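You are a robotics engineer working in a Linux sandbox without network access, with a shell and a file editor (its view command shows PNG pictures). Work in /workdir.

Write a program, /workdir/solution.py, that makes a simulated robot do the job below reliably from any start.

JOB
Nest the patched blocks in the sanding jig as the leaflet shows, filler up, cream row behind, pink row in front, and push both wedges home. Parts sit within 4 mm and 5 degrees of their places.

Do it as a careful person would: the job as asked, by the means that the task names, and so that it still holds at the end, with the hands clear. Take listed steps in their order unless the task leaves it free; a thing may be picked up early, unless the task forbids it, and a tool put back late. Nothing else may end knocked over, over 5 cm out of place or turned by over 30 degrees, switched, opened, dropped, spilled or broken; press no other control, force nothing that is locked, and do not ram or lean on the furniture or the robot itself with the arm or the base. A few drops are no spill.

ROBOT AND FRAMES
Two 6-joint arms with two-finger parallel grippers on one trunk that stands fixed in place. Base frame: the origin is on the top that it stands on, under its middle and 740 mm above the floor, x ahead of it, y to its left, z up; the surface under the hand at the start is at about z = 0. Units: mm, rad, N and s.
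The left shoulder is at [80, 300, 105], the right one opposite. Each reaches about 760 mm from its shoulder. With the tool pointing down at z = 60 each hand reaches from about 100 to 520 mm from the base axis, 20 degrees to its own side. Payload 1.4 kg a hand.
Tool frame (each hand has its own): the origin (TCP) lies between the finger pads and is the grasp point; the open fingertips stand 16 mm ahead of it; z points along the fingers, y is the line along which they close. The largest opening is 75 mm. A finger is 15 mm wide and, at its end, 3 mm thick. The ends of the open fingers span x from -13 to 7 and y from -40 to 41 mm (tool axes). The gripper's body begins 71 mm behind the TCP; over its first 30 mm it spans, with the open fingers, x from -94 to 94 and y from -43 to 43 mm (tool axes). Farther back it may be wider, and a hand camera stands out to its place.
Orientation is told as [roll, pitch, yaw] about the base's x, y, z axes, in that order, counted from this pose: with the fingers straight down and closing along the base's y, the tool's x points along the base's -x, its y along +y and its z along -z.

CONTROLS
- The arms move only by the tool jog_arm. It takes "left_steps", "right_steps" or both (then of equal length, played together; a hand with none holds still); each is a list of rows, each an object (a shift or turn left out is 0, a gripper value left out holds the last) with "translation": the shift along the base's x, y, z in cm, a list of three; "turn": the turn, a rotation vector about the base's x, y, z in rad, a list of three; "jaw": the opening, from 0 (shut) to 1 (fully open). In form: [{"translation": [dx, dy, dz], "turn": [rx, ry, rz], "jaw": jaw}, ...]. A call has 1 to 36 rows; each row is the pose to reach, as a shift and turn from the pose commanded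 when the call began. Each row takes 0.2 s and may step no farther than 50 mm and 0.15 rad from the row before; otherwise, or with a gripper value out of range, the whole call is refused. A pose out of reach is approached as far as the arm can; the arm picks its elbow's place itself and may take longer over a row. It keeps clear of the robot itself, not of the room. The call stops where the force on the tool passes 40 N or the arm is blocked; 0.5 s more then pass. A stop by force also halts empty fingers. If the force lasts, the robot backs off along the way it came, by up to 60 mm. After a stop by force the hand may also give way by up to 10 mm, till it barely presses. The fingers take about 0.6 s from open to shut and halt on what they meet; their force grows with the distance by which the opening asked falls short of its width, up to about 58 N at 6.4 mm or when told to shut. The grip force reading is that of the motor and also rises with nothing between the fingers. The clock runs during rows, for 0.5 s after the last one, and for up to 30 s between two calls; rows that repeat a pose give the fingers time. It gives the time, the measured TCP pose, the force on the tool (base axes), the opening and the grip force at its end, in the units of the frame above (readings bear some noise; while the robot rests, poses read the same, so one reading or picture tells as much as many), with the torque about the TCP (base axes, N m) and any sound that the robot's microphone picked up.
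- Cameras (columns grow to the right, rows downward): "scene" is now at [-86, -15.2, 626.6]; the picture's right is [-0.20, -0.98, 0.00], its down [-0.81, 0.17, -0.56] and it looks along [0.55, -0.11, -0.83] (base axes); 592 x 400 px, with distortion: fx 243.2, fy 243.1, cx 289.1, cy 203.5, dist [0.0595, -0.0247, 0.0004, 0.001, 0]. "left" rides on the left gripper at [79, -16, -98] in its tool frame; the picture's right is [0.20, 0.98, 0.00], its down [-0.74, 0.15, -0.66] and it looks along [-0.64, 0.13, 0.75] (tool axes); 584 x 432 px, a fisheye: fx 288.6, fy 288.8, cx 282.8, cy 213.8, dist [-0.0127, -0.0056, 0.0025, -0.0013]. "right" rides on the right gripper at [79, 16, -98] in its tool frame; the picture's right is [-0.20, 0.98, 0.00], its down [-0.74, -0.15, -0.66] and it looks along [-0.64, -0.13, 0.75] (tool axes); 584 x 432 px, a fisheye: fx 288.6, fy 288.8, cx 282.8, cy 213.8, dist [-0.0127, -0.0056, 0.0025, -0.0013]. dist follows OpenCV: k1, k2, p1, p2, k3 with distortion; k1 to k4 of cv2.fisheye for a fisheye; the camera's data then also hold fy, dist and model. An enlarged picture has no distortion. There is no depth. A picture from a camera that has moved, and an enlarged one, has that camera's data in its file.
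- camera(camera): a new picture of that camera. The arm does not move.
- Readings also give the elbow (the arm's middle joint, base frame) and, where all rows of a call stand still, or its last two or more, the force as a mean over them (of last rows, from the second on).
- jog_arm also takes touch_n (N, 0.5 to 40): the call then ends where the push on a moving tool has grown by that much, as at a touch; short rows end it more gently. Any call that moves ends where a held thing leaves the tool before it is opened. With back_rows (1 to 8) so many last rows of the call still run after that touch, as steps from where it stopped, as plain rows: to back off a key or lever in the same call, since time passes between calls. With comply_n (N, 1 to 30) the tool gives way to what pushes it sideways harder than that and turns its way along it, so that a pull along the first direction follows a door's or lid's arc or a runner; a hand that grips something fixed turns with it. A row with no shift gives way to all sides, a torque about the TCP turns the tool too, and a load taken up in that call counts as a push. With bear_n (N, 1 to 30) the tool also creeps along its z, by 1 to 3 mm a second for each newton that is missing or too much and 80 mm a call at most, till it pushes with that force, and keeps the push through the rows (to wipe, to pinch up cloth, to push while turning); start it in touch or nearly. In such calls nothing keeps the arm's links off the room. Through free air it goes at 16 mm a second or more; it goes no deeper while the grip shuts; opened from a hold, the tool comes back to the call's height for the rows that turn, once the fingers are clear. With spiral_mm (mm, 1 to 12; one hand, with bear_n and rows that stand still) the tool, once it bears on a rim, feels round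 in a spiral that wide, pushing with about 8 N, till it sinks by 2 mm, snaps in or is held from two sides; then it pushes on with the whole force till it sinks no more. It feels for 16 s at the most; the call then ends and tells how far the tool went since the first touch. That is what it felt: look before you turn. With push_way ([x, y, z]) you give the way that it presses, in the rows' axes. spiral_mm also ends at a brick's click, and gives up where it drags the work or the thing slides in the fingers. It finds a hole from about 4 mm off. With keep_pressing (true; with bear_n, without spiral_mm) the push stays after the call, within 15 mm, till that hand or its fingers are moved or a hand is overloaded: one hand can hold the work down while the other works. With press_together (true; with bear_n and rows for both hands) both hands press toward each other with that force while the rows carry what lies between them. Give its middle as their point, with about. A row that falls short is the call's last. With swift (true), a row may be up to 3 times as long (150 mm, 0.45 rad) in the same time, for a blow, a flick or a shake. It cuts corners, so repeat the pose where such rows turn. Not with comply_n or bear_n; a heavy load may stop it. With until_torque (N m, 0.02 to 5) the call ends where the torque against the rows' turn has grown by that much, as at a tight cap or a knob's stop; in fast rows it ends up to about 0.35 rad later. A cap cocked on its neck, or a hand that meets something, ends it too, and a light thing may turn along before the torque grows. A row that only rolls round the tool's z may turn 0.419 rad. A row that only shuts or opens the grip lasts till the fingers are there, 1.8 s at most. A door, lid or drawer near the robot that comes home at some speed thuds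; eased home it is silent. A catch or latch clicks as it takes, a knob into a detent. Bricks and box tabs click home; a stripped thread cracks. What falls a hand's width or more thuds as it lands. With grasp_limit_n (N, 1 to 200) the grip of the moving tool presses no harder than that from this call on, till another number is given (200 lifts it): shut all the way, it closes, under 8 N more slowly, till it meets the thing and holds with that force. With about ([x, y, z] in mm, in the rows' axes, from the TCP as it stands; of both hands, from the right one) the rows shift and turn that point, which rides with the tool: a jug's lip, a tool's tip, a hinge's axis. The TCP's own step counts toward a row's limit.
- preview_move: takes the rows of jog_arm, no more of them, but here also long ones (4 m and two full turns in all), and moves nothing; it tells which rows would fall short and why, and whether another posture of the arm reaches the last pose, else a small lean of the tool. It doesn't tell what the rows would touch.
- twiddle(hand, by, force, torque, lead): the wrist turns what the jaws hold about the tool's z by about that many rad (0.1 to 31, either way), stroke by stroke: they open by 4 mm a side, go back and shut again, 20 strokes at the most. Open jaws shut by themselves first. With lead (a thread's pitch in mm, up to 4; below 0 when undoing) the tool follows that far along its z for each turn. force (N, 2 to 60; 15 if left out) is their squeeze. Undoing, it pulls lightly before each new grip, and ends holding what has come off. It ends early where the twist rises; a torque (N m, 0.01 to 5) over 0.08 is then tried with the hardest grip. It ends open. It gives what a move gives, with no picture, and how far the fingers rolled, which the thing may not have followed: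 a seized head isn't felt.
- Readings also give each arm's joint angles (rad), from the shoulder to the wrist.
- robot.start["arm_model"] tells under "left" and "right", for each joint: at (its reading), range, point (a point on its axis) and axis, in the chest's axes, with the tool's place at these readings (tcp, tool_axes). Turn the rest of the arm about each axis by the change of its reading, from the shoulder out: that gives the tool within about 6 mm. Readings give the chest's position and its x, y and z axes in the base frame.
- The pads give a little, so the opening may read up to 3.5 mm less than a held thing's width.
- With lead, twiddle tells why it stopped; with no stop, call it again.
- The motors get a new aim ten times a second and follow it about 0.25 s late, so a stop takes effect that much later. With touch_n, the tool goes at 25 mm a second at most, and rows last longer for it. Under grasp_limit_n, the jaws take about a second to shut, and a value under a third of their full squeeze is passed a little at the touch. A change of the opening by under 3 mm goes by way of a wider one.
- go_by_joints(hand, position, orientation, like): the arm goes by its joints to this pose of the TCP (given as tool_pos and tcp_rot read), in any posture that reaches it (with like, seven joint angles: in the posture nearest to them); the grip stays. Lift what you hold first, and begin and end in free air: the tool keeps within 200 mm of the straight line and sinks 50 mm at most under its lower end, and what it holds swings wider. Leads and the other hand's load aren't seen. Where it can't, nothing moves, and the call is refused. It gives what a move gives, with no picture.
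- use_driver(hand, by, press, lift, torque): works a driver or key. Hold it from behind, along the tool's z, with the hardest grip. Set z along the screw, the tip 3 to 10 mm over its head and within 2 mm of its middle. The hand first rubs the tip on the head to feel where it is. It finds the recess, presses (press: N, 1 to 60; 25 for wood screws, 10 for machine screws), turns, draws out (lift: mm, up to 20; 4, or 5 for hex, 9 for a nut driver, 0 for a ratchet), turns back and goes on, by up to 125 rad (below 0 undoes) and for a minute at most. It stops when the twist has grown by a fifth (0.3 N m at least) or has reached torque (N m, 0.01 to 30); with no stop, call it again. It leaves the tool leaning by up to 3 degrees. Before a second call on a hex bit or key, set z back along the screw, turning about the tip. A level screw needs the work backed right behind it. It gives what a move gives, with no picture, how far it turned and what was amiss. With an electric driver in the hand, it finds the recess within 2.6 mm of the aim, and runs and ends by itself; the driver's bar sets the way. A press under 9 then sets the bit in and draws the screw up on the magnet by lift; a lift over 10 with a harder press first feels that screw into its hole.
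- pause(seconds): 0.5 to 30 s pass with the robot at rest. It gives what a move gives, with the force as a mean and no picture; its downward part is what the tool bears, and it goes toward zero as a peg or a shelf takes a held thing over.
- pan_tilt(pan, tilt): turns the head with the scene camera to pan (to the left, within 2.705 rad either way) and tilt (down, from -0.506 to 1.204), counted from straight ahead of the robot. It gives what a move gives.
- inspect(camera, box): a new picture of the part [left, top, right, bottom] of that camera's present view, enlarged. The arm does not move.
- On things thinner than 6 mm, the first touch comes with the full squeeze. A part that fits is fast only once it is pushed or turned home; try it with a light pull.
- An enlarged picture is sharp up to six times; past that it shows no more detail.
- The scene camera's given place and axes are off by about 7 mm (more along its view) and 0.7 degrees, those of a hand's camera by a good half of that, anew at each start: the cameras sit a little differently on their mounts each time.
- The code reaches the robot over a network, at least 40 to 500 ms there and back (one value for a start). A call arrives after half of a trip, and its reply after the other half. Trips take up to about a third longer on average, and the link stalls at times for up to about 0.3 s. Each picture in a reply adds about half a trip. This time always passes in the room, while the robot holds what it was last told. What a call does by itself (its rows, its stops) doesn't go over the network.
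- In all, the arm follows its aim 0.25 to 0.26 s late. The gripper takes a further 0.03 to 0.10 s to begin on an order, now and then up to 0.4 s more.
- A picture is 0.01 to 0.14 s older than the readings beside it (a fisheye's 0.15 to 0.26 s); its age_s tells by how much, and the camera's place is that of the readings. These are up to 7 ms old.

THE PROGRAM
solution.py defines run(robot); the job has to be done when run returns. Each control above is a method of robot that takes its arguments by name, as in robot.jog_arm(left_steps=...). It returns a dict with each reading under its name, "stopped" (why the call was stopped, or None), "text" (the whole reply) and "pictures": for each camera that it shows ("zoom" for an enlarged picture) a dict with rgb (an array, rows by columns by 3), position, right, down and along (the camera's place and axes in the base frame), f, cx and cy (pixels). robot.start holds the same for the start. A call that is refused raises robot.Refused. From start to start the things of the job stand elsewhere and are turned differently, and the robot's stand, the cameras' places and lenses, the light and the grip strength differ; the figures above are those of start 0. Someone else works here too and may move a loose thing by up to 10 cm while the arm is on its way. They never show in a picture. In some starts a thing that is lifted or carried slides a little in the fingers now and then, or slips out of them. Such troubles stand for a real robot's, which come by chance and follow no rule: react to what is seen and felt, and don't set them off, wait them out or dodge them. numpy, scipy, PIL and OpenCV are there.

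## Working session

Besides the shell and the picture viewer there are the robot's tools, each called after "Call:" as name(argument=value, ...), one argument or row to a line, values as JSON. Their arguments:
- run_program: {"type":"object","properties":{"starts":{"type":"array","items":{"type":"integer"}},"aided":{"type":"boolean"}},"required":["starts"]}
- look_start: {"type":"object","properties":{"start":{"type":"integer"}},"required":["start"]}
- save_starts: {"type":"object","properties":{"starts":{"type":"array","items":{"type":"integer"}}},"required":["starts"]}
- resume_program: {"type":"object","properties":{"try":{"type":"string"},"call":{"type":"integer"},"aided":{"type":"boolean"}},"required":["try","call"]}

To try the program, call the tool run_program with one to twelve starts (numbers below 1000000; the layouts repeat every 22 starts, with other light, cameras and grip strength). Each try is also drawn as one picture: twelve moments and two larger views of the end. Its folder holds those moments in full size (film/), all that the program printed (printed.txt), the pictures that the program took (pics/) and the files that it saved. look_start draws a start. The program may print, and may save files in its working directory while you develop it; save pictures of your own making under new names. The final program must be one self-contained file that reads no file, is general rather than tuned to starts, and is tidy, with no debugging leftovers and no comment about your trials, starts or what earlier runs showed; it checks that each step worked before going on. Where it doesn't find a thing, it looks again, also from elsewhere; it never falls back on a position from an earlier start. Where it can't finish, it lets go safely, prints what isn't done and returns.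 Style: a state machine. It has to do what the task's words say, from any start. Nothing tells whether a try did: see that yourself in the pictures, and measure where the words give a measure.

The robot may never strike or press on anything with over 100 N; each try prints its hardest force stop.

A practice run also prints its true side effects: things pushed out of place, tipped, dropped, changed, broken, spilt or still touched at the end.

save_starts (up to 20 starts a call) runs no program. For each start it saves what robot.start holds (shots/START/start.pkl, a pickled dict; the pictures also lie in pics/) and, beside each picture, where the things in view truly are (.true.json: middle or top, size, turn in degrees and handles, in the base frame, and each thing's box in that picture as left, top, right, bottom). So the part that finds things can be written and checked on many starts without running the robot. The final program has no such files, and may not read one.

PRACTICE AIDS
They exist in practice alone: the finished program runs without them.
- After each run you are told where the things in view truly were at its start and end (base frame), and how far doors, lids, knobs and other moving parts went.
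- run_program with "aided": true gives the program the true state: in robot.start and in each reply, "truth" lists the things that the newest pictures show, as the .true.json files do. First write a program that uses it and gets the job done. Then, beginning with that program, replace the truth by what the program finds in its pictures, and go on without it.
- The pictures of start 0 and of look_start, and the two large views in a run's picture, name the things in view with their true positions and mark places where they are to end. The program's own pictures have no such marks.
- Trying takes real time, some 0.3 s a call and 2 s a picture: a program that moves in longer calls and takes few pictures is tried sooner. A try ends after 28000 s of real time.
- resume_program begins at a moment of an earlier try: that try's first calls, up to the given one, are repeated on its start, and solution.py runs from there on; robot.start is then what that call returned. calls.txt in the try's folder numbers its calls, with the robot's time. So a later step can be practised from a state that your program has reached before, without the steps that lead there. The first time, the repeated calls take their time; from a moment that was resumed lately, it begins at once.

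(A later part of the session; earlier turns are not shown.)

View /workdir/v/a.png

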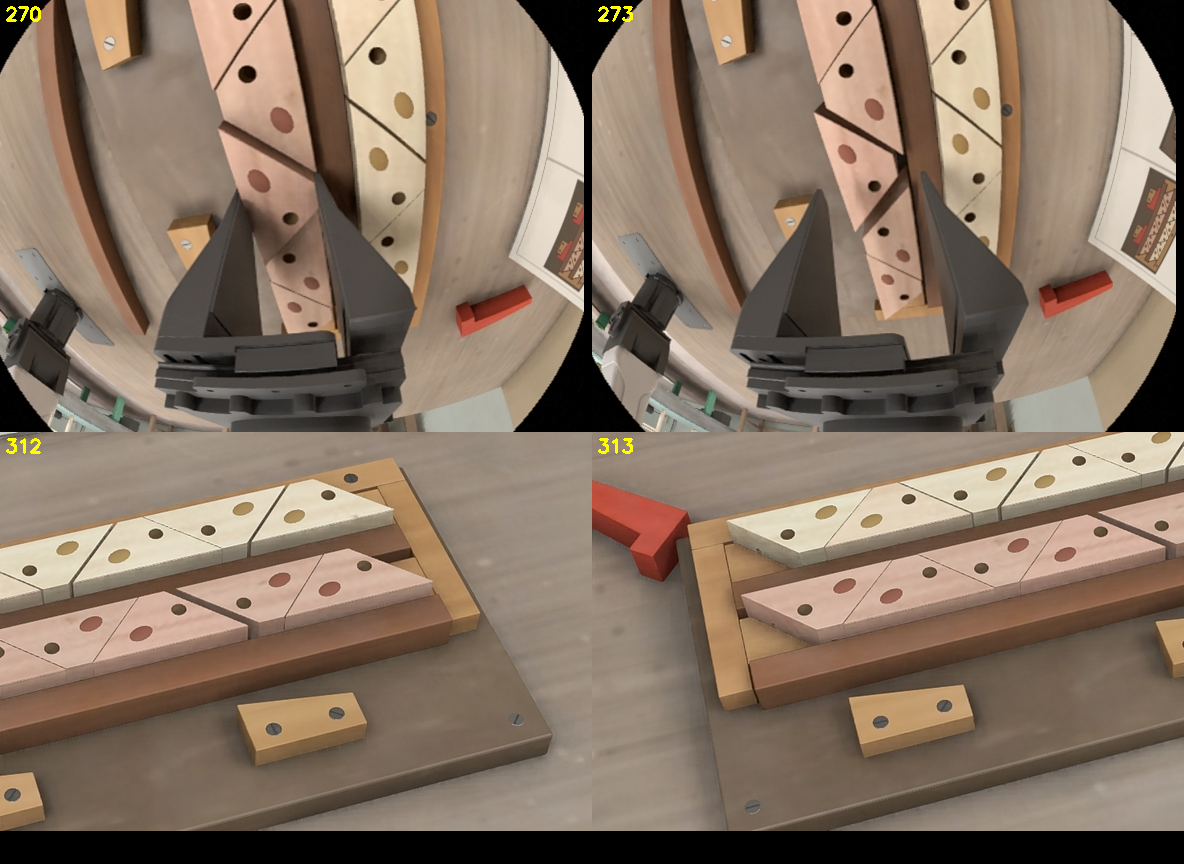

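```bash
cd /workdir && sed -n '/^\[313\] track pink \[-74.04/,/^\[346\]/p' runs/015_start5/trace.txt | grep -v "send\|track cream\|track wedge\|locate" | cut -c1-150 | head -40; echo ======; awk '/PLAN pink block 4/{f=1} f' runs/015_start15/trace.txt | grep -v "send\|STATE\|track cream\|track wedge\|locate\|held" | cut -c1-150 | head -100
```

```text
[313] track pink [-74.04  27.3   89.93] [-0.08  0.07  0.04] 0.92 204.50
[313] track pink [-71.33 -24.23 -89.83] [ 0.92 -0.4   0.05] 0.43 213.20
[313] track pink [-74.34 -27.17 -89.95] [-0.34 -2.32  0.05] 0.58 210.40
[313] track bar [-102.42   -0.36   90.11] [-0.11 -0.36  0.  ] 1.00 391.00
[313] INSPECT [(-0.2, 1.1, -0.0), (0.2, 0.6, -0.0), (0.0, 1.5, -0.3), (-0.2, -0.9, -0.1), (0.2, 0.3, 0.0), (0.0, -0.4, 0.1), (0.2, 1.0, -0.1), (-0.4, 
[313] STATE choose
[313] STATE survey
[322] track bar [-45.92   1.22  89.96] [0.23 0.15 0.  ] 0.97 318.60
[322] track pink [ -74.13 -125.19  -90.04] [ 0.25 -0.07 -0.09] 0.96 230.53
[322] track pink [-73.78 -75.49  90.01] [0.31 0.36 0.07] 0.94 219.23
[322] track pink [-73.62 125.39  90.  ] [0.19 0.13 0.01] 1.00 404.35
[322] track pink [-74.33  75.76 -89.74] [ 0.24 -1.35  0.49] 0.89 248.59
[322] track pink [-73.76  26.99  89.79] [ 0.28 -0.31 -0.14] 0.85 210.04
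[322] track bar [-102.21    0.98   90.12] [0.21 1.34 0.02] 1.00 837.30
[322] STATE search
[324] STATE search
[326] STATE search
[328] track bar [-45.95   1.24  89.96] [-0.03  0.02 -0.01] 0.88 91.20
[328] track bar [-102.21    0.98   90.12] [-0.  0. -0.] 1.00 108.20
[328] STATE search
[331] STATE search
[333] track bar [-46.07   0.87  90.  ] [-0.11 -0.38  0.04] 0.93 91.04
[333] track pink [-73.37 125.8   90.01] [0.26 0.41 0.02] 0.84 55.90
[333] track bar [-102.24    0.29   90.19] [-0.02 -0.69  0.07] 0.98 194.56
[333] STATE search
[335] STATE search
[338] STATE search
[340] STATE search
[342] track bar [-102.53    0.86   90.11] [-0.29  0.57 -0.08] 0.93 226.42
[342] STATE search
======
[460] PLAN pink block 4 from the left approach left pink [-420.03  175.38  -29.9 ] [-74.   -24.85 -90.  ] 51.80 [  0.58 337.32  39.13  -1.89   0.     
[462] track pink [-419.71  174.87  -30.  ] [-0.13 -0.6  -0.1 ] 1.00 98.20
[469] track bar [-46.97  -0.83 -90.19] [ 0.02 -0.02  0.01] 1.00 43.96
[469] track pink [ -77.66 -124.07  -89.07] [-0.47  0.03 -0.27] 0.99 47.60
[469] track pink [-75.7  -74.61  90.37] [-0.06 -0.03  0.26] 1.00 36.80
[469] track pink [-75.04  73.44 -90.27] [-0.12 -0.18 -0.21] 0.89 44.00
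[469] track pink [-75.17  25.2   89.74] [-0.07 -0.06  0.04] 1.00 59.20
[469] entry [-6.   0.5 -0. ] [-2.   0.5 -0. ] 3.50
[472] track bar [-47.03  -0.83 -90.24] [-0.04  0.04 -0.05] 1.00 38.00
[472] track pink [ -77.68 -124.08  -89.16] [-0.02  0.01 -0.09] 1.00 14.00
[472] track pink [-75.69 -74.7   90.17] [-0.06 -0.07 -0.2 ] 1.00 53.20
[472] track pink [-75.23  73.14 -90.18] [-0.35 -0.08  0.09] 0.87 37.00
[472] track pink [-74.55  25.25  89.84] [ 0.47 -0.4   0.1 ] 1.00 56.20
[472] SEAT 1 0 [-2.47  0.99  5.26 -0.37  0.26  0.09]
[474] track bar [-46.95  -0.83 -90.2 ] [ 0.05 -0.05  0.04] 0.97 38.00
[474] track pink [ -77.66 -124.06  -89.09] [ 0.01  0.   -0.02] 1.00 8.00
[474] track pink [-75.67 -74.83  90.18] [-0.08 -0.11  0.  ] 1.00 53.40
[474] track pink [-75.24  73.87 -90.26] [ 0.51  0.53 -0.07] 0.93 35.80
[474] track pink [-75.2   25.72  89.85] [-0.13  0.79  0.01] 1.00 56.20
[474] SEAT 1 1 [-0.98  0.88  2.42  0.01  0.45  0.12]
[477] track bar [-46.87  -0.83 -90.2 ] [ 0.06 -0.06 -0.  ] 1.00 76.98
[477] track pink [ -77.76 -124.04  -89.11] [-0.05  0.08 -0.04] 0.98 87.59
[477] track pink [-75.64 -74.85  90.14] [ 0.01 -0.03 -0.03] 0.94 107.20
[477] track pink [-75.31  73.74 -90.32] [-0.14 -0.05 -0.07] 0.89 44.00
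[477] track pink [-75.18  25.77  89.85] [ 0.05  0.03 -0.01] 1.00 79.20
[477] track pink [-74.92 -23.39 -87.99] [0.45 0.37 1.9 ] 0.48 98.20
[477] TROUBLE the pink block doesn't lie where it was put
[489] track bar [-374.71  -15.99   78.02] [-0.01 -0.01  0.01] 1.00 287.45
[489] track bar [-46.4    0.11 -90.2 ] [0.99 0.34 0.  ] 0.96 264.77
[489] track pink [ -77.34 -123.84  -88.8 ] [ 0.44 -0.15  0.31] 0.98 486.12
[489] track pink [-75.18 -74.51  90.15] [ 0.57 -0.09  0.01] 1.00 423.45
[489] track pink [-74.46 123.79  89.96] [ 0.21 -0.59 -0.12] 0.94 207.78
[489] track pink [-74.77  73.77 -90.07] [ 0.39 -0.36  0.25] 0.95 214.28
[489] track pink [-74.75  26.59  89.94] [0.89 0.27 0.1 ] 0.92 217.52
[489] track pink [-75.75 -26.34 -90.19] [-2.22 -1.13 -0.31] 0.83 370.71
[489] redness [-0.07 -0.06 -0.06 -0.06 -0.05 -0.04  0.08  0.09  0.1   0.1   0.1   0.11]
[489] redness [-0.07 -0.06 -0.06 -0.06 -0.05 -0.04  0.08  0.09  0.1   0.1   0.1   0.11]
[489] PLAN front bar approach left bar [-374.71  -15.99   78.02] [-113.   -0.   90.] 36 [  0.17 207.97  24.78   0.4   -0.    -0.17] [ -0.32 418.91  42
[491] track bar [-374.74  -16.63   78.  ] [-0.47 -0.43 -0.02] 1.00 76.39
[498] track bar [-46.57   0.11 -90.3 ] [-0.12  0.12 -0.1 ] 1.00 64.27
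[498] track pink [-74.46 124.43  89.98] [0.44 0.45 0.02] 0.96 45.73
[498] track pink [-74.67  75.1  -89.06] [1.01 0.87 1.02] 0.96 55.20
[498] track pink [-74.7   26.07  89.79] [-0.33 -0.4  -0.16] 0.97 95.30
[498] track pink [-76.41 -24.71 -91.92] [ 0.68  1.62 -1.73] 1.00 51.20
[501] track bar [-46.62   0.12 -90.24] [-0.03  0.04  0.05] 1.00 62.69
[501] track pink [-75.39 -75.02  90.05] [-0.51 -0.21 -0.1 ] 0.92 17.50
[501] track pink [-74.52  73.96 -90.47] [-0.7  -0.91 -1.41] 0.92 31.20
[501] track pink [-74.69  26.14  89.74] [ 0.05  0.04 -0.05] 0.95 94.60
[501] track pink [-76.47 -24.65 -92.  ] [ 0.    0.09 -0.08] 1.00 55.20
[501] SEAT 1 0 [-1.76 -2.95  4.12 -2.29 -0.1  -0.63]
[503] track bar [-46.62   0.12 -90.28] [ 0.   -0.   -0.04] 0.98 63.43
[503] track pink [-75.47 -75.02  89.99] [-0.57 -0.15 -0.16] 0.91 16.10
[503] track pink [-74.53  73.83 -90.63] [-0.1  -0.09 -0.16] 0.88 30.20
[503] track pink [-74.7   26.17  89.75] [0.02 0.02 0.01] 0.92 94.60
[503] track pink [-76.48 -24.62 -92.01] [ 0.02  0.03 -0.01] 1.00 55.20
[503] SEAT 1 1 [-1.76 -2.85  3.77 -1.78  0.29 -0.79]
[505] track bar [-46.63   0.12 -90.27] [-0.01  0.01  0.02] 1.00 62.54
[505] track pink [-75.54 -74.99  89.91] [-0.59 -0.08 -0.24] 1.00 16.00
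[505] track pink [-74.52  73.85 -90.71] [ 0.02  0.01 -0.08] 0.90 30.20
[505] track pink [-74.68  26.2   89.73] [ 0.03  0.01 -0.02] 0.94 94.60
[505] track pink [-76.49 -24.59 -92.01] [ 0.01  0.02 -0.  ] 1.00 55.20
[505] SEAT 1 2 [-1.6  -2.72  3.65 -1.63  0.42 -0.88]
[508] track bar [-46.63   0.11 -90.26] [-0.   -0.    0.01] 1.00 61.80
[508] track pink [-74.47 124.76  90.11] [0.23 0.24 0.13] 0.96 28.50
[508] track pink [-74.54  75.09 -88.82] [0.86 0.89 1.89] 1.00 44.00
[508] track pink [-74.37  25.98  89.69] [ 0.06 -0.37 -0.03] 0.99 94.60
[508] track pink [-76.52 -24.64 -92.04] [-0.06 -0.01 -0.03] 1.00 52.20
[508] track bar [-115.78   -1.76   88.65] [-0.15  1.52 -0.48] 0.97 75.29
[508] PLAN front bar push left bar [-115.78   -1.76   88.65] [ -0.37 383.06  41.45   1.16   0.    -0.09] [ -0.39 401.28  41.45   1.18   0.    -0.09] [
[510] track bar [-46.55  -0.07 -90.22] [-0.08 -0.19  0.03] 0.99 84.60
[510] track pink [-75.24 -74.75  90.24] [-0.21 -0.12  0.09] 0.99 29.60
[510] track pink [-74.66  75.62 -90.17] [ 0.29  0.46 -1.35] 0.87 102.54
[510] track pink [-74.36  25.96  89.78] [-0.   -0.03  0.09] 0.91 117.90
[510] track pink [-76.47 -24.73 -92.26] [-0.03 -0.1  -0.23] 0.97 123.47
[510] track bar [-115.97   -1.76   88.8 ] [-0.14  0.13  0.15] 1.00 104.00
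[512] PUSHED -2.64 [-2.21  1.52  1.6   5.11  4.86 -1.79]
[514] track bar [-46.56  -0.28 -90.24] [-0.15 -0.14 -0.02] 0.98 82.90
[514] track pink [-75.25 -74.77  90.03] [-0.24 -0.13 -0.12] 1.00 49.93
[514] track pink [-74.5   75.78 -90.37] [ 0.22  0.   -0.21] 0.89 67.00
[514] track pink [-74.37  26.01  89.87] [0.02 0.05 0.09] 0.96 108.00
[514] track pink [-76.5  -24.64 -92.46] [ 0.04  0.09 -0.19] 0.99 67.20
[514] track bar [-104.78    0.     89.77] [-0.1   0.1  -0.23] 0.39 100.80
[514] track bar [-101.26    0.01   90.97] [ 0.53 -0.52  0.97] 0.01 66.81
[514] TROUBLE the front bar is not home
[525] track bar [-46.42   0.09 -90.2 ] [0.36 0.17 0.04] 0.97 403.74
[525] track pink [ -77.33 -123.84  -88.81] [ 0.   -0.01 -0.01] 0.96 486.12
[525] track pink [-75.18 -74.52  90.16] [0.23 0.13 0.13] 0.99 423.45
[525] track pink [-73.98 123.75  89.79] [-0.13 -0.82 -0.18] 0.96 192.05
[525] track pink [-74.52  75.92 -90.35] [0.08 0.11 0.02] 0.82 231.30
[525] track pink [-74.21  25.79  89.85] [-0.04 -0.27 -0.02] 0.94 218.72
[525] track pink [-76.59 -24.49 -92.18] [0.04 0.17 0.27] 0.85 365.44
[525] redness [-0.07 -0.06 -0.06 -0.06 -0.05 -0.04  0.08  0.09  0.1   0.1   0.1   0.11]
[525] part bar [-108.71   -1.6    87.1 ] 18.00 0.99 792.00
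[525] redness [-0.07 -0.06 -0.06 -0.06 -0.05 -0.04  0.08  0.09  0.1   0.1   0.1   0.11]
[525] PLAN front bar push left bar [-108.71   -1.6    87.1 ] [ -0.38 389.55  41.45   1.17   0.    -0.09] [ -0.39 401.28  41.45   1.18   0.    -0.09] [
[527] track bar [-46.56  -0.38 -90.25] [-0.43 -0.24 -0.05] 1.00 84.32
[527] track pink [-75.19 -74.69  90.24] [-0.12 -0.11  0.08] 1.00 31.90
[527] track pink [-74.49  75.73 -90.23] [-0.1  -0.15  0.12] 0.87 82.39
[527] track pink [-74.34  26.03  89.84] [ 0.08  0.27 -0.01] 0.91 110.20
[527] track pink [-76.47 -24.66 -92.38] [-0.03 -0.2  -0.2 ] 0.99 85.00
```

```bash
cd /workdir && wc -l src/* && cat src/a_geom.py src/b_model.py
```

```text
   251 src/a_geom.py
   177 src/b_model.py
   229 src/c_view.py
   117 src/d_find.py
   251 src/e_arm.py
   283 src/f_scene.py
   504 src/g_plan.py
   323 src/h_job.py
    11 src/z_collect.py
    20 src/z_probe.py
  2166 total
from contextlib import suppress
from functools import cache, cached_property
from itertools import product

import cv2
import numpy as np
from scipy.optimize import linear_sum_assignment
from scipy.spatial import ConvexHull
from scipy.spatial.transform import Rotation

DEG = np.pi / 180


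# ---------------------------------------------------------------- poses (4 x 4, mm)

def shift(x=0.0, y=0.0, z=0.0):
    pose = np.eye(4)
    pose[:3, 3] = x, y, z
    return pose


def turn(x=0.0, y=0.0, z=0.0):
    """The turn by the rotation vector (x, y, z)."""
    pose = np.eye(4)
    pose[:3, :3] = cv2.Rodrigues(np.array([x, y, z], float))[0]
    return pose


def planar(x, y, yaw, z=0.0):
    return shift(x, y, z) @ turn(z=yaw)


def inverse(pose):
    back = np.eye(4)
    back[:3, :3] = pose[:3, :3].T
    back[:3, 3] = -pose[:3, :3].T @ pose[:3, 3]
    return back


def apply(pose, points):
    return np.asarray(points, float) @ pose[:3, :3].T + pose[:3, 3]


def swept(poses, points):
    """The points at each of many poses, all in one list."""
    poses = np.asarray(poses)
    return (points @ poses[:, :3, :3].transpose(0, 2, 1) + poses[:, None, :3, 3]).reshape(-1, 3)


def nudged(pose, step):
    """The pose shifted by step[:3] and turned about its own origin by step[3:] (outer axes)."""
    new = turn(*step[3:]) @ pose
    new[:3, 3] = pose[:3, 3] + step[:3]
    return new


def step_between(old, new):
    """The step that nudges old to new."""
    rotvec = Rotation.from_matrix(new[:3, :3] @ old[:3, :3].T).as_rotvec()
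    return np.r_[new[:3, 3] - old[:3, 3], rotvec]


def apart(a, b):
    """The distance and the angle between two poses."""
    step = step_between(a, b)
    return np.linalg.norm(step[:3]), np.linalg.norm(step[3:])


def lever(offset):
    """Takes a body's step at one point to its step at a point that far off."""
    matrix = np.eye(6)
    matrix[:3, 3:] = np.cross(np.eye(3), offset).T
    return matrix


def line(a, b, pitch):
    """Poses from a (left out) to b, at most pitch mm apart; a turn counts at 300 mm a radian."""
    step = step_between(a, b)
    count = int(max(np.linalg.norm(step[:3]), 300 * np.linalg.norm(step[3:])) / pitch) + 1
    return [nudged(a, step * (k + 1) / count) for k in range(count)]


def raised(pose, height):
    return shift(z=height) @ pose


def yaw_of(pose):
    return np.arctan2(pose[1, 0], pose[0, 0])


def levelled(pose, z):
    return planar(pose[0, 3], pose[1, 3], yaw_of(pose), z)


def at_most(vector, length):
    return vector * min(1.0, length / max(np.linalg.norm(vector), 1e-9))


def spread(mm_xy, mm_z, deg_tilt, deg_yaw):
    """A covariance of pose steps."""
    return np.diag(np.square([mm_xy, mm_xy, mm_z, deg_tilt * DEG, deg_tilt * DEG, deg_yaw * DEG]) + 1e-12)


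def draws(covariance, count):
    """Trial steps that cover a covariance, the first of them being none."""
    unit = np.random.default_rng(0).normal(size=(count, 6))
    unit[0] = 0
    return unit @ np.linalg.cholesky(covariance).T


def lattice(*axes):
    """All combinations of the values on the axes, one to a row."""
    return np.stack(np.meshgrid(*axes, indexing="ij"), -1).reshape(-1, len(axes)).astype(float)


# ---------------------------------------------------------------- shapes

def box(x0, x1, y0, y1):
    return [(x0, y0), (x1, y0), (x1, y1), (x0, y1)]


def prism(outline, z0, z1):
    return np.array([[(x, y, z) for x, y in outline] for z in (z0, z1)], float)


class Shape:
    """Convex solids, each a lower and an upper ring of corners, with samples along their edges.

    Plain solids have no samples. Ovals (x, y, z, long radius, short radius, yaw) are marks on top.
    """

    def __init__(self, solids, plain=(), ovals=(), pitch=2.5):
        self.solids, self.pitch = list(solids) + list(plain), pitch
        self.faces = [np.unique(ConvexHull(s.reshape(-1, 3)).equations.round(6), axis=0)
                      for s in self.solids]
        self.corners = np.concatenate([s.reshape(-1, 3) for s in self.solids])
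        self.low, self.high = self.corners.min(0), self.corners.max(0)
        self.height = self.high[2]
        self.radius = np.linalg.norm(self.corners, axis=1).max()
        rows = []
        for k, solid in enumerate(solids):
            own = np.concatenate(list(self._edges(solid, pitch)))
            for faces in self.faces[:k] + self.faces[k + 1:len(solids)]:
                own = own[(own[:, :3] @ faces[:, :3].T + faces[:, 3]).max(1) > 0.7]
            rows.append(own)
        self.rim = np.concatenate(rows)[:, :3]
        for x, y, z, a, b, yaw in ovals:
            t = np.linspace(0, 2 * np.pi, int(2 * (a + b)), endpoint=False)[:, None]
            c, s, one = np.cos(t), np.sin(t), np.ones_like(t)
            rows.append(np.hstack([apply(planar(x, y, yaw, z), np.hstack([a * c, b * s, 0 * t])),
                                   apply(turn(z=yaw), np.hstack([-a * s, b * c, 0 * t])),
                                   one * [0, 0, 1, 0, 0, 1, 0.6]]))
        self.ovals = ovals
        rows = np.concatenate(rows)
        self.points = rows[:, :3]
        self.tangents = rows[:, 3:6] / np.linalg.norm(rows[:, 3:6], axis=1, keepdims=True)
        self.sides = rows[:, 6:12].reshape(-1, 2, 3)
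        self.weights = rows[:, 12]

    @staticmethod
    def _edges(solid, pitch):
        low, high = solid
        count, middle = len(low), solid.mean((0, 1))

        def normal(a, b, on_face):
            n = np.cross(a, b)
            return n / np.linalg.norm(n) * np.sign(n @ (on_face - middle))

        walls = [normal(high[(i + 1) % count] - low[i], high[i] - low[(i + 1) % count],
                        solid[:, [i, (i + 1) % count]].mean((0, 1))) for i in range(count)]
        foot, top = (normal(r[2] - r[0], r[3] - r[1], r.mean(0)) for r in solid)
        for i in range(count):
            j = (i + 1) % count
            for a, b, n1, n2, weight in ((high[i], high[j], top, walls[i], 1.0),
                                         (low[i], high[i], walls[i - 1], walls[i], 0.7),
                                         (low[i], low[j], foot, walls[i], 0.3)):
                n = max(1, int(np.linalg.norm(b - a) / pitch))
                at = a + (b - a) * ((np.arange(n) + 0.5) / n)[:, None]
                yield np.hstack([at, np.tile(np.r_[b - a, n1, n2, weight], (n, 1))])

    @cached_property
    def skin(self):
        """Points all over the solids' faces."""
        points = []
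        for low, high in self.solids:
            lengths = np.linalg.norm([low[1] - low[0], low[3] - low[0], high[0] - low[0]], axis=1)
            shares = lattice(*[np.linspace(0, 1, int(length / max(self.pitch, 6)) + 2) for length in lengths])
            a, b, c = shares[(shares % 1 == 0).any(1)].T[..., None]
            ring = (1 - c[:, None]) * low + c[:, None] * high
            near, far = (1 - a) * ring[:, 0] + a * ring[:, 1], (1 - a) * ring[:, 3] + a * ring[:, 2]
            points.append((1 - b) * near + b * far)
        return np.concatenate(points)

    @cached_property
    def foot(self):
        """Some points along the outline, a little above what the shape stands on."""
        return self.rim[self.rim[:, 2] < self.low[2] + 0.1][::3] + [0, 0, 4]

    @cached_property
    def inside(self):
        """Points that fill the shape's section at half its height."""
        points = lattice(*[np.arange(self.low[k] + 1, self.high[k], 3) for k in (0, 1)], [self.height / 2])
        return points[self.gap(points) < 0]

    def gap(self, points):
        """A lower bound of each point's distance from the shape; below 0 inside it."""
        return np.min([(points @ f[:, :3].T + f[:, 3]).max(-1) for f in self.faces], axis=0)

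    def hides(self, eye, points):
        """Which points lie behind the shape as seen from the eye (all in the shape's frame)."""
        hidden = np.zeros(len(points), bool)
        for faces in self.faces:
            start = faces[:, :3] @ eye + faces[:, 3] + 0.2
            drop = start - (points @ faces[:, :3].T + faces[:, 3] + 0.2)
            cross = start / np.where(np.abs(drop) < 1e-9, 1e-9, drop)
            enter = np.where(drop > -1e-9, cross, 0).max(1)
            leave = np.where(drop <= -1e-9, cross, 1).min(1)
            hidden |= np.maximum(enter, 0) < np.minimum(leave, 1)
        return hidden


class Thing:
    def __init__(self, kind, shape, pose):
        self.kind, self.shape, self.pose = kind, shape, pose

    def at(self, pose):
        return Thing(self.kind, self.shape, pose)

    def skin(self):
        return apply(self.pose, self.shape.skin)

    def gap(self, points):
        return self.shape.gap(apply(inverse(self.pose), points))

    def least_gap(self, points, limit):
        """The least distance of the points from the thing, if it is under the limit."""
        local = apply(inverse(self.pose), points)
        near = local[((local > self.shape.low - limit) & (local < self.shape.high + limit)).all(1)]
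        return min(limit, self.shape.gap(near).min()) if len(near) else limit


def clearance(points, things, limit):
    """The least distance of the points from all the things, up to the limit."""
    points = points[np.argsort(points[:, 2])]
    low, high, least = points.min(0) - limit, points.max(0) + limit, limit
    for thing in things:
        corners = apply(thing.pose, thing.shape.corners)
        if (corners.max(0) > low).all() and (corners.min(0) < high).all():
            below = np.searchsorted(points[:, 2], corners[:, 2].max() + limit)
            least = min(least, thing.least_gap(points[:below], limit))
    return least
from a_geom import *


# ---------------------------------------------------------------- the parts and the jig

FOOT = 1.0      # lower edges are eased, so they show this much above what they stand on
BOARD = 18.0    # top of the jig's board
FENCE = 32.0    # top of its fence, rails, teeth and cleats

BLOCK = Shape([prism([(-41.9, -17.9), (41.9, -17.9), (7, 17.9), (-7, 17.9)], FOOT, 31)],
              ovals=[(10.5, 3, 31, 3.9, 3.9, 0), (-13, -7, 31, 6.5, 4.5, 20 * DEG)])
BAR = Shape([prism(box(-171, 171, -10, 10), FOOT, 20)], pitch=3)
WEDGE = Shape([prism([(-50, 19), (-50, 7), (34, -7), (34, 19)], FOOT, 24), prism(box(34, 50, -19, 19), FOOT, 24)])
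SHAPES = {"cream": BLOCK, "pink": BLOCK, "bar": BAR, "wedge": WEDGE}
NAMES = {"cream": "cream block", "pink": "pink block", "bar": "bar", "wedge": "wedge"}
COUNTS = {"cream": 6, "pink": 6, "bar": 2, "wedge": 2}


def jig_shape():
    """The origin lies on the table under the middle of the fence's face; x is back, y is left."""
    outlines = [box(0, 20, -190, 190), box(-107, 0, 172, 190), box(-107, 0, -190, -172)]
    for a, b in ((-2.3, -34), (-58.2, -90.1)):
        outlines += [[(a, 172), (a, 165), (b, 134.2), (b, 172)], [(a, -172), (a, -134.2), (b, -165.1), (b, -172)]]
    for left, right in ((125, 65), (-45, -105)):
        outlines.append([(-158.2, left), (-127.5, left), (-137.5, right), (-158.2, right)])
    screws = [(10.3, y) for y in (-160, 0, 160)] + [(-148, y) for y in (112, 78, -58, -92)]
    return Shape([prism(outline, BOARD + FOOT, FENCE) for outline in outlines],
                 plain=[prism(box(-185, 24, -199, 199), 0, BOARD)],
                 ovals=[(x, y, FENCE, 4, 4, 0) for x, y in screws], pitch=3)


def leaflet_shape():
    """The origin lies in the middle of the card's foot."""
    def slab(depth):
        return np.array([prism(box(0, depth, -210, 210), 0, 0)[0], prism(box(135, 137, -210, 210), 265, 265)[0]])

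    return Shape([slab(2)], plain=[slab(195)], pitch=8)


JIG, LEAFLET = jig_shape(), leaflet_shape()


class Place:
    """Where a part belongs in the jig's frame, where the hand lets go of it, and the way it is then pushed.

    The fingers hold the part aside of its middle, toward the jig's left, to stay off its neighbour.
    """

    def __init__(self, name, kind, x, y, yaw, offset=(0, 0), push=None, aside=0.0):
        self.name, self.kind, self.pose = name, kind, planar(x, y, yaw * DEG, BOARD)
        self.release, self.push, self.aside = shift(*offset) @ self.pose, push, aside * np.sign(yaw)


def row_of(kind, x, order):
    """The blocks are laid from both ends and a little outward, which leaves the last one more room."""
    joints = [k + 1 if k < order[-1] else k - 6 if k > order[-1] else 0 for k in range(6)]
    return [Place(f"{kind} block {k + 1} from the left", kind, x, 124.25 - 49.7 * k, -90 if k % 2 else 90,
                  (0, 0.4 * joints[k]), aside=-3.5 * np.sign(joints[k]) * (abs(joints[k]) > 1)) for k in order]


MIDDLE_BAR = Place("middle bar", "bar", -46, 0, 90, (-1.5, 0))
FRONT_BAR = Place("front bar", "bar", -102, 0, 90, (-11, 0), push=(1, 0))
CREAM_ROW, PINK_ROW = row_of("cream", -18, (0, 1, 5, 4, 3, 2)), row_of("pink", -74, (5, 4, 0, 1, 2, 3))
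WEDGES = [Place(f"{name} wedge", "wedge", -131, y, -90, (-9, -70), push=(0, 1))
          for name, y in (("left", 95), ("right", -75))]
PLACES = [MIDDLE_BAR] + CREAM_ROW + PINK_ROW + [FRONT_BAR] + WEDGES


# ---------------------------------------------------------------- the robot

SIDES = {"left": 1, "right": -1}
UPPER_ARM, FOREARM, CRANK, WRIST = 264.0, np.hypot(245, 60), np.arctan2(60, 245), 74.0
TCP_FROM_WRIST = np.array([44.0, 0.0, 166.25])
JOINT_LOW = np.array([-2.583, -1.536, 0.035, -1.536, 0.035, -2.059])
JOINT_HIGH = np.array([3.019, 2.059, 3.054, 1.536, 3.107, 2.059])
DOWN = np.diag([-1.0, 1.0, -1.0, 1.0])
TIP = 16.0      # the fingertips stand this far ahead of the TCP
WIDEST = 75.0


def arm_base(side):
    return np.array([60.0, 300.0 * side, 0.0])


def arm_frames(side, q):
    """The frames after each of the six joints."""
    waist = shift(*arm_base(side)) @ turn(z=-side * q[0])
    shoulder = waist @ shift(20, 0, 105) @ turn(y=q[1])
    elbow = shoulder @ shift(z=UPPER_ARM) @ turn(y=q[2])
    pitch = elbow @ shift(-60, 0, 245) @ turn(y=q[3] - np.pi)
    yaw = pitch @ shift(z=-WRIST) @ turn(x=side * (q[4] - np.pi / 2))
    return waist, shoulder, elbow, pitch, yaw, yaw @ turn(z=side * q[5])


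def joints_for(side, tools):
    """The joint angles for one or many tool poses; not a number where the arm is too short."""
    tools = np.asarray(tools)
    axes = tools[..., :3, :3] @ DOWN[:3, :3]
    wrist = tools[..., :3, 3] - tools[..., :3, :3] @ TCP_FROM_WRIST - arm_base(side)
    bearing = np.arctan2(wrist[..., 1], wrist[..., 0])
    c, s = np.cos(bearing)[..., None], np.sin(bearing)[..., None]
    ahead, across = c * axes[..., 0, :] + s * axes[..., 1, :], c * axes[..., 1, :] - s * axes[..., 0, :]
    pitch = np.arctan2(ahead[..., 2], axes[..., 2, 2])
    out = np.hypot(wrist[..., 0], wrist[..., 1]) - 20 + WRIST * np.sin(pitch)
    up = wrist[..., 2] - 105 + WRIST * np.cos(pitch)
    cosine = (out ** 2 + up ** 2 - UPPER_ARM ** 2 - FOREARM ** 2) / (2 * UPPER_ARM * FOREARM)
    bend = np.arccos(np.where(np.abs(cosine) <= 1, cosine, np.nan))
    lift = np.arctan2(out, up) - np.arctan2(FOREARM * np.sin(bend), UPPER_ARM + FOREARM * np.cos(bend))
    return np.stack([-side * bearing, lift, bend + CRANK, pitch + np.pi - lift - bend - CRANK,
                     np.pi / 2 - side * np.arcsin(np.clip(across[..., 2], -1, 1)),
                     side * np.arctan2(across[..., 0], across[..., 1])], -1)


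def room_in(q):
    """How far (rad) the joints stay from their limits and the elbow from straight; -1 out of reach."""
    room = np.minimum(np.minimum(q - JOINT_LOW, JOINT_HIGH - q).min(-1), (q[..., 2] - CRANK - 0.2) / 2)
    return np.nan_to_num(room, nan=-1.0)


def polar(side, tool):
    """A tool pose as bearing, radius and height from the arm's base, twist, and two parts of lean."""
    x, y, z = tool[:3, 3] - arm_base(side)
    axes = turn(z=-np.arctan2(y, x)) @ tool @ DOWN
    twist = np.arctan2(axes[1, 0] - axes[0, 1], axes[0, 0] + axes[1, 1])
    return np.r_[np.arctan2(y, x), np.hypot(x, y), z, twist, step_between(np.eye(4), turn(z=-twist) @ axes)[3:5]]


def from_polar(side, places):
    """The tool poses for one or many polar places."""
    bearing, radius, z, twist, *lean = np.asarray(places, float).T
    tools = np.zeros(bearing.shape + (4, 4)) + DOWN
    axes = Rotation.from_rotvec(np.multiply.outer(bearing + twist, [0, 0, 1])) * Rotation.from_rotvec(
        np.transpose([*lean, 0 * z]))
    tools[..., :3, :3] = axes.as_matrix() @ DOWN[:3, :3]
    tools[..., :3, 3] = arm_base(side) + np.transpose([radius * np.cos(bearing), radius * np.sin(bearing), z])
    return tools


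def finger_shape(sign):
    sections = [(5.9, -5.05, 0.1, 2.87, 16), (6, -17.5, 0.07, 5.32, 2.05),
                (6.2, -29.8, 0.9, 7.6, -11.5), (6.4, -54.65, 2.56, 18.96, -39.3)]
    rings = [[(near, sign * outer, z), (near, sign * inner, z), (far, sign * inner, z),
              (0.6 * far + 0.4 * near, sign * outer, z)] for near, far, inner, outer, z in sections]
    carriage = prism(box(-55, 7, sign * 1, sign * 27), -62, -38)
    shape = Shape([np.array([root, end]) for end, root in zip(rings, rings[1:])], plain=[carriage], pitch=2)
    shape.weights = np.where(shape.points[:, 2] > -36, 1.0, 0.0)
    return shape


def boxes(*bounds):
    return Shape([prism(box(*bound[:4]), *bound[4:]) for bound in bounds], pitch=20)


FINGERS = {sign: finger_shape(sign) for sign in (1, -1)}
PALM = boxes((-94, 12, -50, 50, -170, -60))
CAMERA_CASE = boxes((10, 98, -43, 43, -130, -71))
LINKS = [boxes((-38, 48, -38, 38, 0, 135)),
         boxes((-33, 33, -36, 36, -30, 190), (-42, 42, -48, 48, 190, 303)),
         boxes((-95, 35, -44, 44, -38, 100), (-95, -25, -40, 40, 100, 275)),
         boxes((-40, 40, -42, 42, -108, 33))]
MAST = boxes((-66, 66, -66, 66, 0, 55), (-55, 62, -58, 58, 55, 600))     # with the room that the arms leave it
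STAND = [Thing("mast", MAST, shift(-60))] + [
    Thing("plinth", boxes((-42, 42, -105, 105, 0, 8)), shift(*arm_base(side))) for side in (1, -1)]
TABLE = Thing("table", boxes((-1000, 1200, -1200, 1200, -200, 0)), np.eye(4))
WALL = boxes((325, 600, -1000, 1000, 0, 900))       # in the jig's frame


def fingers_of(tool, opening):
    return [Thing("finger", FINGERS[sign], tool @ shift(y=sign * opening / 2)) for sign in (1, -1)]


def hand_of(tool, opening):
    return fingers_of(tool, opening) + [Thing("palm", PALM, tool), Thing("camera", CAMERA_CASE, tool)]


def links_of(side, q):
    return [Thing("link", shape, frame) for shape, frame in zip(LINKS, arm_frames(side, q))]
```

```bash
cd /workdir && cat src/h_job.py
```

```text
from g_plan import *


# ---------------------------------------------------------------- the job, as a state machine

SQUEEZE, TOUCH, PUSH = 40.0, 12.0, 22.0     # N
OVERSHOOT = {BAR: 28.0, WEDGE: 20.0}        # how far the soft arm is aimed beyond a push's end
PATIENCE, MOST_STEPS = 10, 90               # troubles without progress; steps in all


class Job:
    """Each state does one step, checks it, and returns the next state."""

    def __init__(self, robot):
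        self.rig = Rig(robot)
        self.scene = Scene(self.rig)
        self.planner = Planner(self.scene)
        self.move = None
        self.trained = False
        self.pushed, self.pushes = set(), []    # places pushed home since the rows last changed; all pushes
        self.troubles = self.steps = self.most_filled = self.tries = self.searches = 0

    def run(self):
        state = self.calibrate
        while state:
            trace("STATE", state.__name__)  #dev
            try:
                state = state()
            except Trouble as trouble:
                print(f"{state.__name__}: {trouble}")
                trace("TROUBLE", trouble)  #dev
                self.troubles += 1
                if self.move:
                    self.move.arm.shunned.append(self.move.arm.tool)
                state = self.recover if self.troubles <= PATIENCE + 2 else self.let_go

    # ------------------------------------------------------------ moves that the states share

    def travel(self, arm, goal, opening=None):
        obstacles = self.scene.obstacles() + self.rig.other(arm).body()
        span = arm.opening if opening is None else opening
        radii = RADII if self.scene.jig else (210,)
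        for margin, stops in product((9, 4, 0), [[]] if arm.held else [[], [parked_tool(arm.side)]]):
            ways = [route(arm, a, b, span, obstacles, arm.held, radii, margin)
                    for a, b in zip([arm.tool] + stops, stops + [goal])]
            if all(ways):
                arm.local_error = np.zeros(6)
                arm.go(sum(ways, []), opening, pace=0.7 if arm.held else 1.0)
                return
        raise Trouble(f"the {arm.name} arm has no free way")

    def park(self, *arms):
        for arm in arms:
            if apart(arm.tool, parked_tool(arm.side))[0] > 60:
                self.travel(arm, parked_tool(arm.side), min(arm.opening, 50))

    def come_over(self, arm, part, hover, opening):
        """Brings the hand to where hover() says, and makes sure by sight that the part is under it."""
        self.park(self.rig.other(arm))
        self.travel(arm, hover(), opening)
        for _ in range(3):
            if not self.scene.track([self.scene.look(arm, sure=False, moved=part)], part):
                self.scene.forget(part)
                raise Trouble(f"the {NAMES[part.kind]} is not where it was")
            distance, angle = apart(arm.tool, hover())
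            if distance < 6 and angle < 4 * DEG:
                return
            arm.go([[hover()]], pace=0.5)
        raise Trouble(f"the hand doesn't get over the {NAMES[part.kind]}")

    def holds(self, arm):
        return abs(arm.opening - self.move.grip.width + 1) < 4.5

    def check_hold(self, arm):
        if not self.holds(arm):
            raise Trouble(f"the {NAMES[self.move.part.kind]} is not between the fingers")

    # ------------------------------------------------------------ getting to know the bench

    def calibrate(self):
        for arm in self.rig.arms:
            if not arm.find_mount():
                raise Trouble(f"the {arm.name} hand's camera doesn't show the fingers")
        return self.survey

    def survey(self):
        self.move = None
        self.park(*self.rig.arms)
        if not self.scene.survey():
            self.rig.call("pan_tilt", pan=(0.0, 0.6, -0.6)[self.troubles % 3], tilt=0.95)
            raise Trouble("the jig is not in sight")
        self.searches = 0
        return self.search if self.trained else self.train

    def train(self):
        """Each hand looks at the bench from a few sides, which shows how its arm's readings err."""
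        self.trained = True
        for arm in self.rig.arms:
            self.park(self.rig.other(arm))
            bearing, radius = polar(arm.side, self.scene.jig.pose @ shift(-90))[:2]
            for swing, nearer, twist in ((0, 210, 0), (-0.3, 110, 1.0), (0.3, 110, -1.0)):
                tool = from_polar(arm.side, [bearing + swing, np.clip(radius - nearer, 240, 420), 115, twist, 0, 0])
                if self.planner.can_come(arm, tool, WIDEST):
                    self.travel(arm, tool, WIDEST)
                    self.scene.look(arm, sure=False)
        return self.search

    def search(self):
        """Looks with a hand's camera for parts that the head's camera didn't find."""
        if len(self.scene.parts) < len(PLACES) and self.searches < 10:
            for arm, tool, seen in self.planner.viewpoints()[:25]:
                if self.planner.can_come(arm, tool, WIDEST):
                    self.searches += 1
                    self.scene.unseen[seen] = 0
                    self.park(self.rig.other(arm))
                    self.travel(arm, tool, WIDEST)
                    self.scene.look_for_parts(arm)
                    return self.search
        return self.choose

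    # ------------------------------------------------------------ choosing the next step

    def places_left(self):
        return [place for place in PLACES if not self.scene.occupant(place) or place.push and place not in self.pushed]

    def is_spent(self):
        return self.troubles >= PATIENCE or self.steps > MOST_STEPS

    def choose(self):
        places = self.places_left()
        if len(PLACES) - len(places) > self.most_filled:
            self.most_filled, self.troubles = len(PLACES) - len(places), 0
        self.steps += 1
        if not places or self.is_spent():
            return self.review
        if self.scene.changed:
            return self.survey
        self.move, self.tries = None, 0
        return self.begin(self.planner.next_move(places), f"no part in sight can be brought to be the {places[0].name}")

    def begin(self, move, otherwise):
        if not move:
            raise Trouble(otherwise)
        self.move = move
        if isinstance(move, Stroke):
            state = self.push if move.place else self.slide
        else:
            state = self.carry if move.arm.held else self.approach
        trace("PLAN", move.place and move.place.name, state.__name__, move.arm.name, move.part.kind, xyw(self.scene.on_jig(move.part)), *([polar(move.arm.side, t) for t in move.tools()[1:]] + [xyw(inverse(self.scene.jig.pose) @ getattr(move, "expected", move.part.pose))] if isinstance(move, Stroke) else [xyw(inverse(self.scene.jig.pose) @ move.goal), move.opening, polar(move.arm.side, move.part.pose @ move.grip.pose), polar(move.arm.side, move.goal @ move.grip.pose)]))  #dev
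        return state

    # ------------------------------------------------------------ moving a part

    def approach(self):
        move = self.move
        self.come_over(move.arm, move.part, lambda: move.way_in()[0], max(move.opening, 50))
        return self.grasp

    def grasp(self):
        move, arm = self.move, self.move.arm
        hover, near, tool = move.way_in()
        arm.go([[near]], move.opening, pace=0.5)
        arm.go([[tool]], pace=0.3, touch_n=TOUCH)
        if arm.tool[2, 3] > tool[2, 3] + 3.5:
            raise Trouble(f"the fingers don't get down beside the {NAMES[move.part.kind]}")
        arm.set_jaw(0, grasp_limit_n=SQUEEZE)
        self.check_hold(arm)
        self.scene.parts.remove(move.part)
        arm.held = move.part.at(inverse(arm.tool) @ move.part.pose)
        if move.place and apart(move.part.pose, move.goal)[0] < 12 and not move.place.push:
            return self.adjust
        arm.go([[near], [hover]], pace=0.4)
        self.check_hold(arm)
        arm.snap()
        return self.carry

    def carry(self):
        move, arm = self.move, self.move.arm
        self.travel(arm, move.way_down()[0])
        self.check_hold(arm)
        return self.seat if move.place else self.set_down

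    def set_down(self):
        move, arm = self.move, self.move.arm
        self.scene.look(arm, sure=False)
        tool = move.way_down()[1]
        arm.go([[raised(tool, 10)]], pace=0.5)
        arm.move([[raised(tool, -1)]], pace=0.3, touch_n=TOUCH)
        self.check_hold(arm)
        return self.release

    def seat(self):
        """Lowers the held part into the jig, past one edge at a time, till it hangs just over the board."""
        move, arm = self.move, self.move.arm
        self.tries += 1
        if self.tries > 5:
            raise Trouble(f"the {move.place.name} doesn't go in")
        self.scene.look(arm)
        if not self.planner.can_put(move, margin=-3.5):
            raise Trouble(f"the {NAMES[move.part.kind]} has slid too far in the fingers")
        poses = self.planner.entry(arm.held, move.goal, -arm.tool[:3, 0])
        tools = [pose @ inverse(arm.held.pose) for pose in poses]
        distance, angle = apart(arm.tool, tools[0])
        arm.go([[tools[0]]], pace=0.4)
        if distance > 16 or angle > 4 * DEG:
            return self.seat
        arm.move([[tool] for tool in tools[1:]], pace=0.3, touch_n=TOUCH)
        self.check_hold(arm)
        return self.adjust

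    def adjust(self):
        """Looks whether the held part is down in its place, and slides it by what it is off."""
        move, arm = self.move, self.move.arm
        for slides, (most_off, most_up) in enumerate(((2, 4.5), (2.8, 6), (3.8, 9), (5.5, 11.5))):
            self.scene.look(arm)
            miss = step_between(move.goal, arm.load.pose)
            trace("SEAT", self.tries, slides, step_between(inverse(self.scene.jig.pose) @ move.goal, self.scene.on_jig(arm.load)) * U)  #dev
            off, up = np.linalg.norm(miss[:2]), (arm.load.skin() - move.part.at(move.goal).skin())[:, 2].max()
            if off < most_off and up < most_up:
                return self.release
            if off > 12 or up > 17 or slides == 3:
                break
            tool = shift(*arm.lead(2 + 1.5 * slides)[:2]) @ nudged(arm.tool, -miss)
            arm.move([[raised(tool, max(miss[2], HOVER))], [raised(tool, HOVER)]], pace=0.3, touch_n=TOUCH)
            self.check_hold(arm)
        arm.go([[raised(arm.tool, OVER_JIG - arm.load.pose[2, 3])]], pace=0.3)
        self.check_hold(arm)
        return self.seat

    def release(self):
        move, arm = self.move, self.move.arm
        move.part.pose = levelled(arm.load.pose, self.scene.floor_at(arm.load.pose))
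        self.scene.put_down(move.part)
        arm.held = None
        if move.place and move.place.kind != "wedge":
            self.pushed.clear()
        arm.relax(move.release)
        arm.go([[raised(arm.tool, move.grip.bite + 8)], [above(arm, arm.tool, 38)]], pace=0.5)
        if not self.scene.track([self.scene.look(arm, sure=False, moved=move.part)], move.part):
            raise Trouble(f"the {NAMES[move.part.kind]} doesn't lie where it was put")
        return self.choose

    def slide(self):
        """Slides a loose part with shut fingers; the survey then tells where it has got to."""
        move, arm = self.move, self.move.arm
        self.come_over(arm, move.part, lambda: move.tools()[0], 0)
        start, end = move.tools()[1:]
        self.scene.forget(move.part)
        arm.move([[raised(start, 20)], [start]], pace=0.3, touch_n=TOUCH)
        arm.move([line(start, end, 20)], pace=0.2, touch_n=TOUCH)
        arm.go([[raised(arm.tool, 20)], [above(arm, arm.tool, 45)]], pace=0.4)
        return self.survey

    def push(self):
        move, arm, place = self.move, self.move.arm, self.move.place
        hover, before, end = move.tools()
        self.come_over(arm, move.part, lambda: hover, 0)
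        way = self.scene.jig.pose[:3, :2] @ place.push
        beyond = OVERSHOOT[move.part.shape] + min(16, 8 * self.pushes.count(place))
        self.pushes.append(place)
        arm.go([[hover], [before]], pace=0.3, touch_n=TOUCH)
        arm.move([line(before, shift(*beyond * way) @ end, 10)], pace=0.3, touch_n=PUSH)
        trace("PUSHED", (arm.tool[:3, 3] - end[:3, 3]) @ way, step_between(end, arm.tool) * U)  #dev
        short = max(0, (end[:3, 3] - arm.tool[:3, 3]) @ way)
        back = shift(*-(short + 4) * way) @ end
        arm.go([[back], [raised(back, 25)], [above(arm, back, 45)]], pace=0.4)
        move.part.pose = shift(*-short * way) @ self.scene.jig.pose @ place.pose
        self.scene.confirm([self.scene.look(arm, sure=False, moved=move.part)], move.part)
        if not self.scene.occupant(place):
            raise Trouble(f"the {place.name} is not home")
        self.pushed.add(place)
        return self.inspect if place is FRONT_BAR else self.choose

    def inspect(self):
        """Checks closely with the head's camera how the parts sit in the jig."""
        self.move = None
        self.park(*self.rig.arms)
        self.scene.inspect()
        trace("INSPECT", [tuple(np.round((self.scene.miss(q, p.pose) * U)[[0, 1, 5]], 1).tolist()) for p in PLACES for q in self.scene.parts if q.kind == p.kind and np.linalg.norm(self.scene.miss(q, p.pose)[:3]) < 20])  #dev
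        return self.choose

    # ------------------------------------------------------------ mending and ending

    def recover(self):
        """Sets down what is held, lifts the hands clear, and starts over from a fresh look."""
        for arm in self.rig.arms:
            if arm.held and not self.holds(arm):
                arm.held = None
            if not arm.held and 3 < arm.opening < WIDEST - 20 and self.move and arm is self.move.arm:
                arm.relax(arm.opening + 6)
            if arm.tool[2, 3] < 85:
                arm.move([[raised(arm.tool, 15)], [above(arm, arm.tool, 40)]], pace=0.4)
            if arm.held:
                return self.begin(self.planner.unloading(self.move), "there is no spot to set the part down")
        return self.survey if all(arm.mount is not None for arm in self.rig.arms) else self.calibrate

    def review(self):
        self.inspect()
        scene = self.scene
        self.pushed -= {place for place in WEDGES if not scene.is_home(place)}
        if self.places_left() and not self.is_spent():
            self.troubles += 1
            return self.search
        return self.report

    def let_go(self):
        """Lowers what is still held till it rests, opens the fingers and lifts the hands."""
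        for arm in self.rig.arms:
            with suppress(Trouble):
                if arm.held:
                    arm.move([[raised(arm.tool, -arm.load.pose[2, 3])]], pace=0.3, touch_n=TOUCH)
                    arm.held = None
                    arm.relax(arm.opening + 10)
                arm.move([[above(arm, arm.tool, max(0, 100 - arm.tool[2, 3]))]], pace=0.4)
        return self.report

    def report(self):
        left = [place.name for place in PLACES if not self.scene.is_home(place)]
        print("not done: " + ", ".join(left) if left else "done: all parts sit in their places")


def run(robot):
    Job(robot).run()
```

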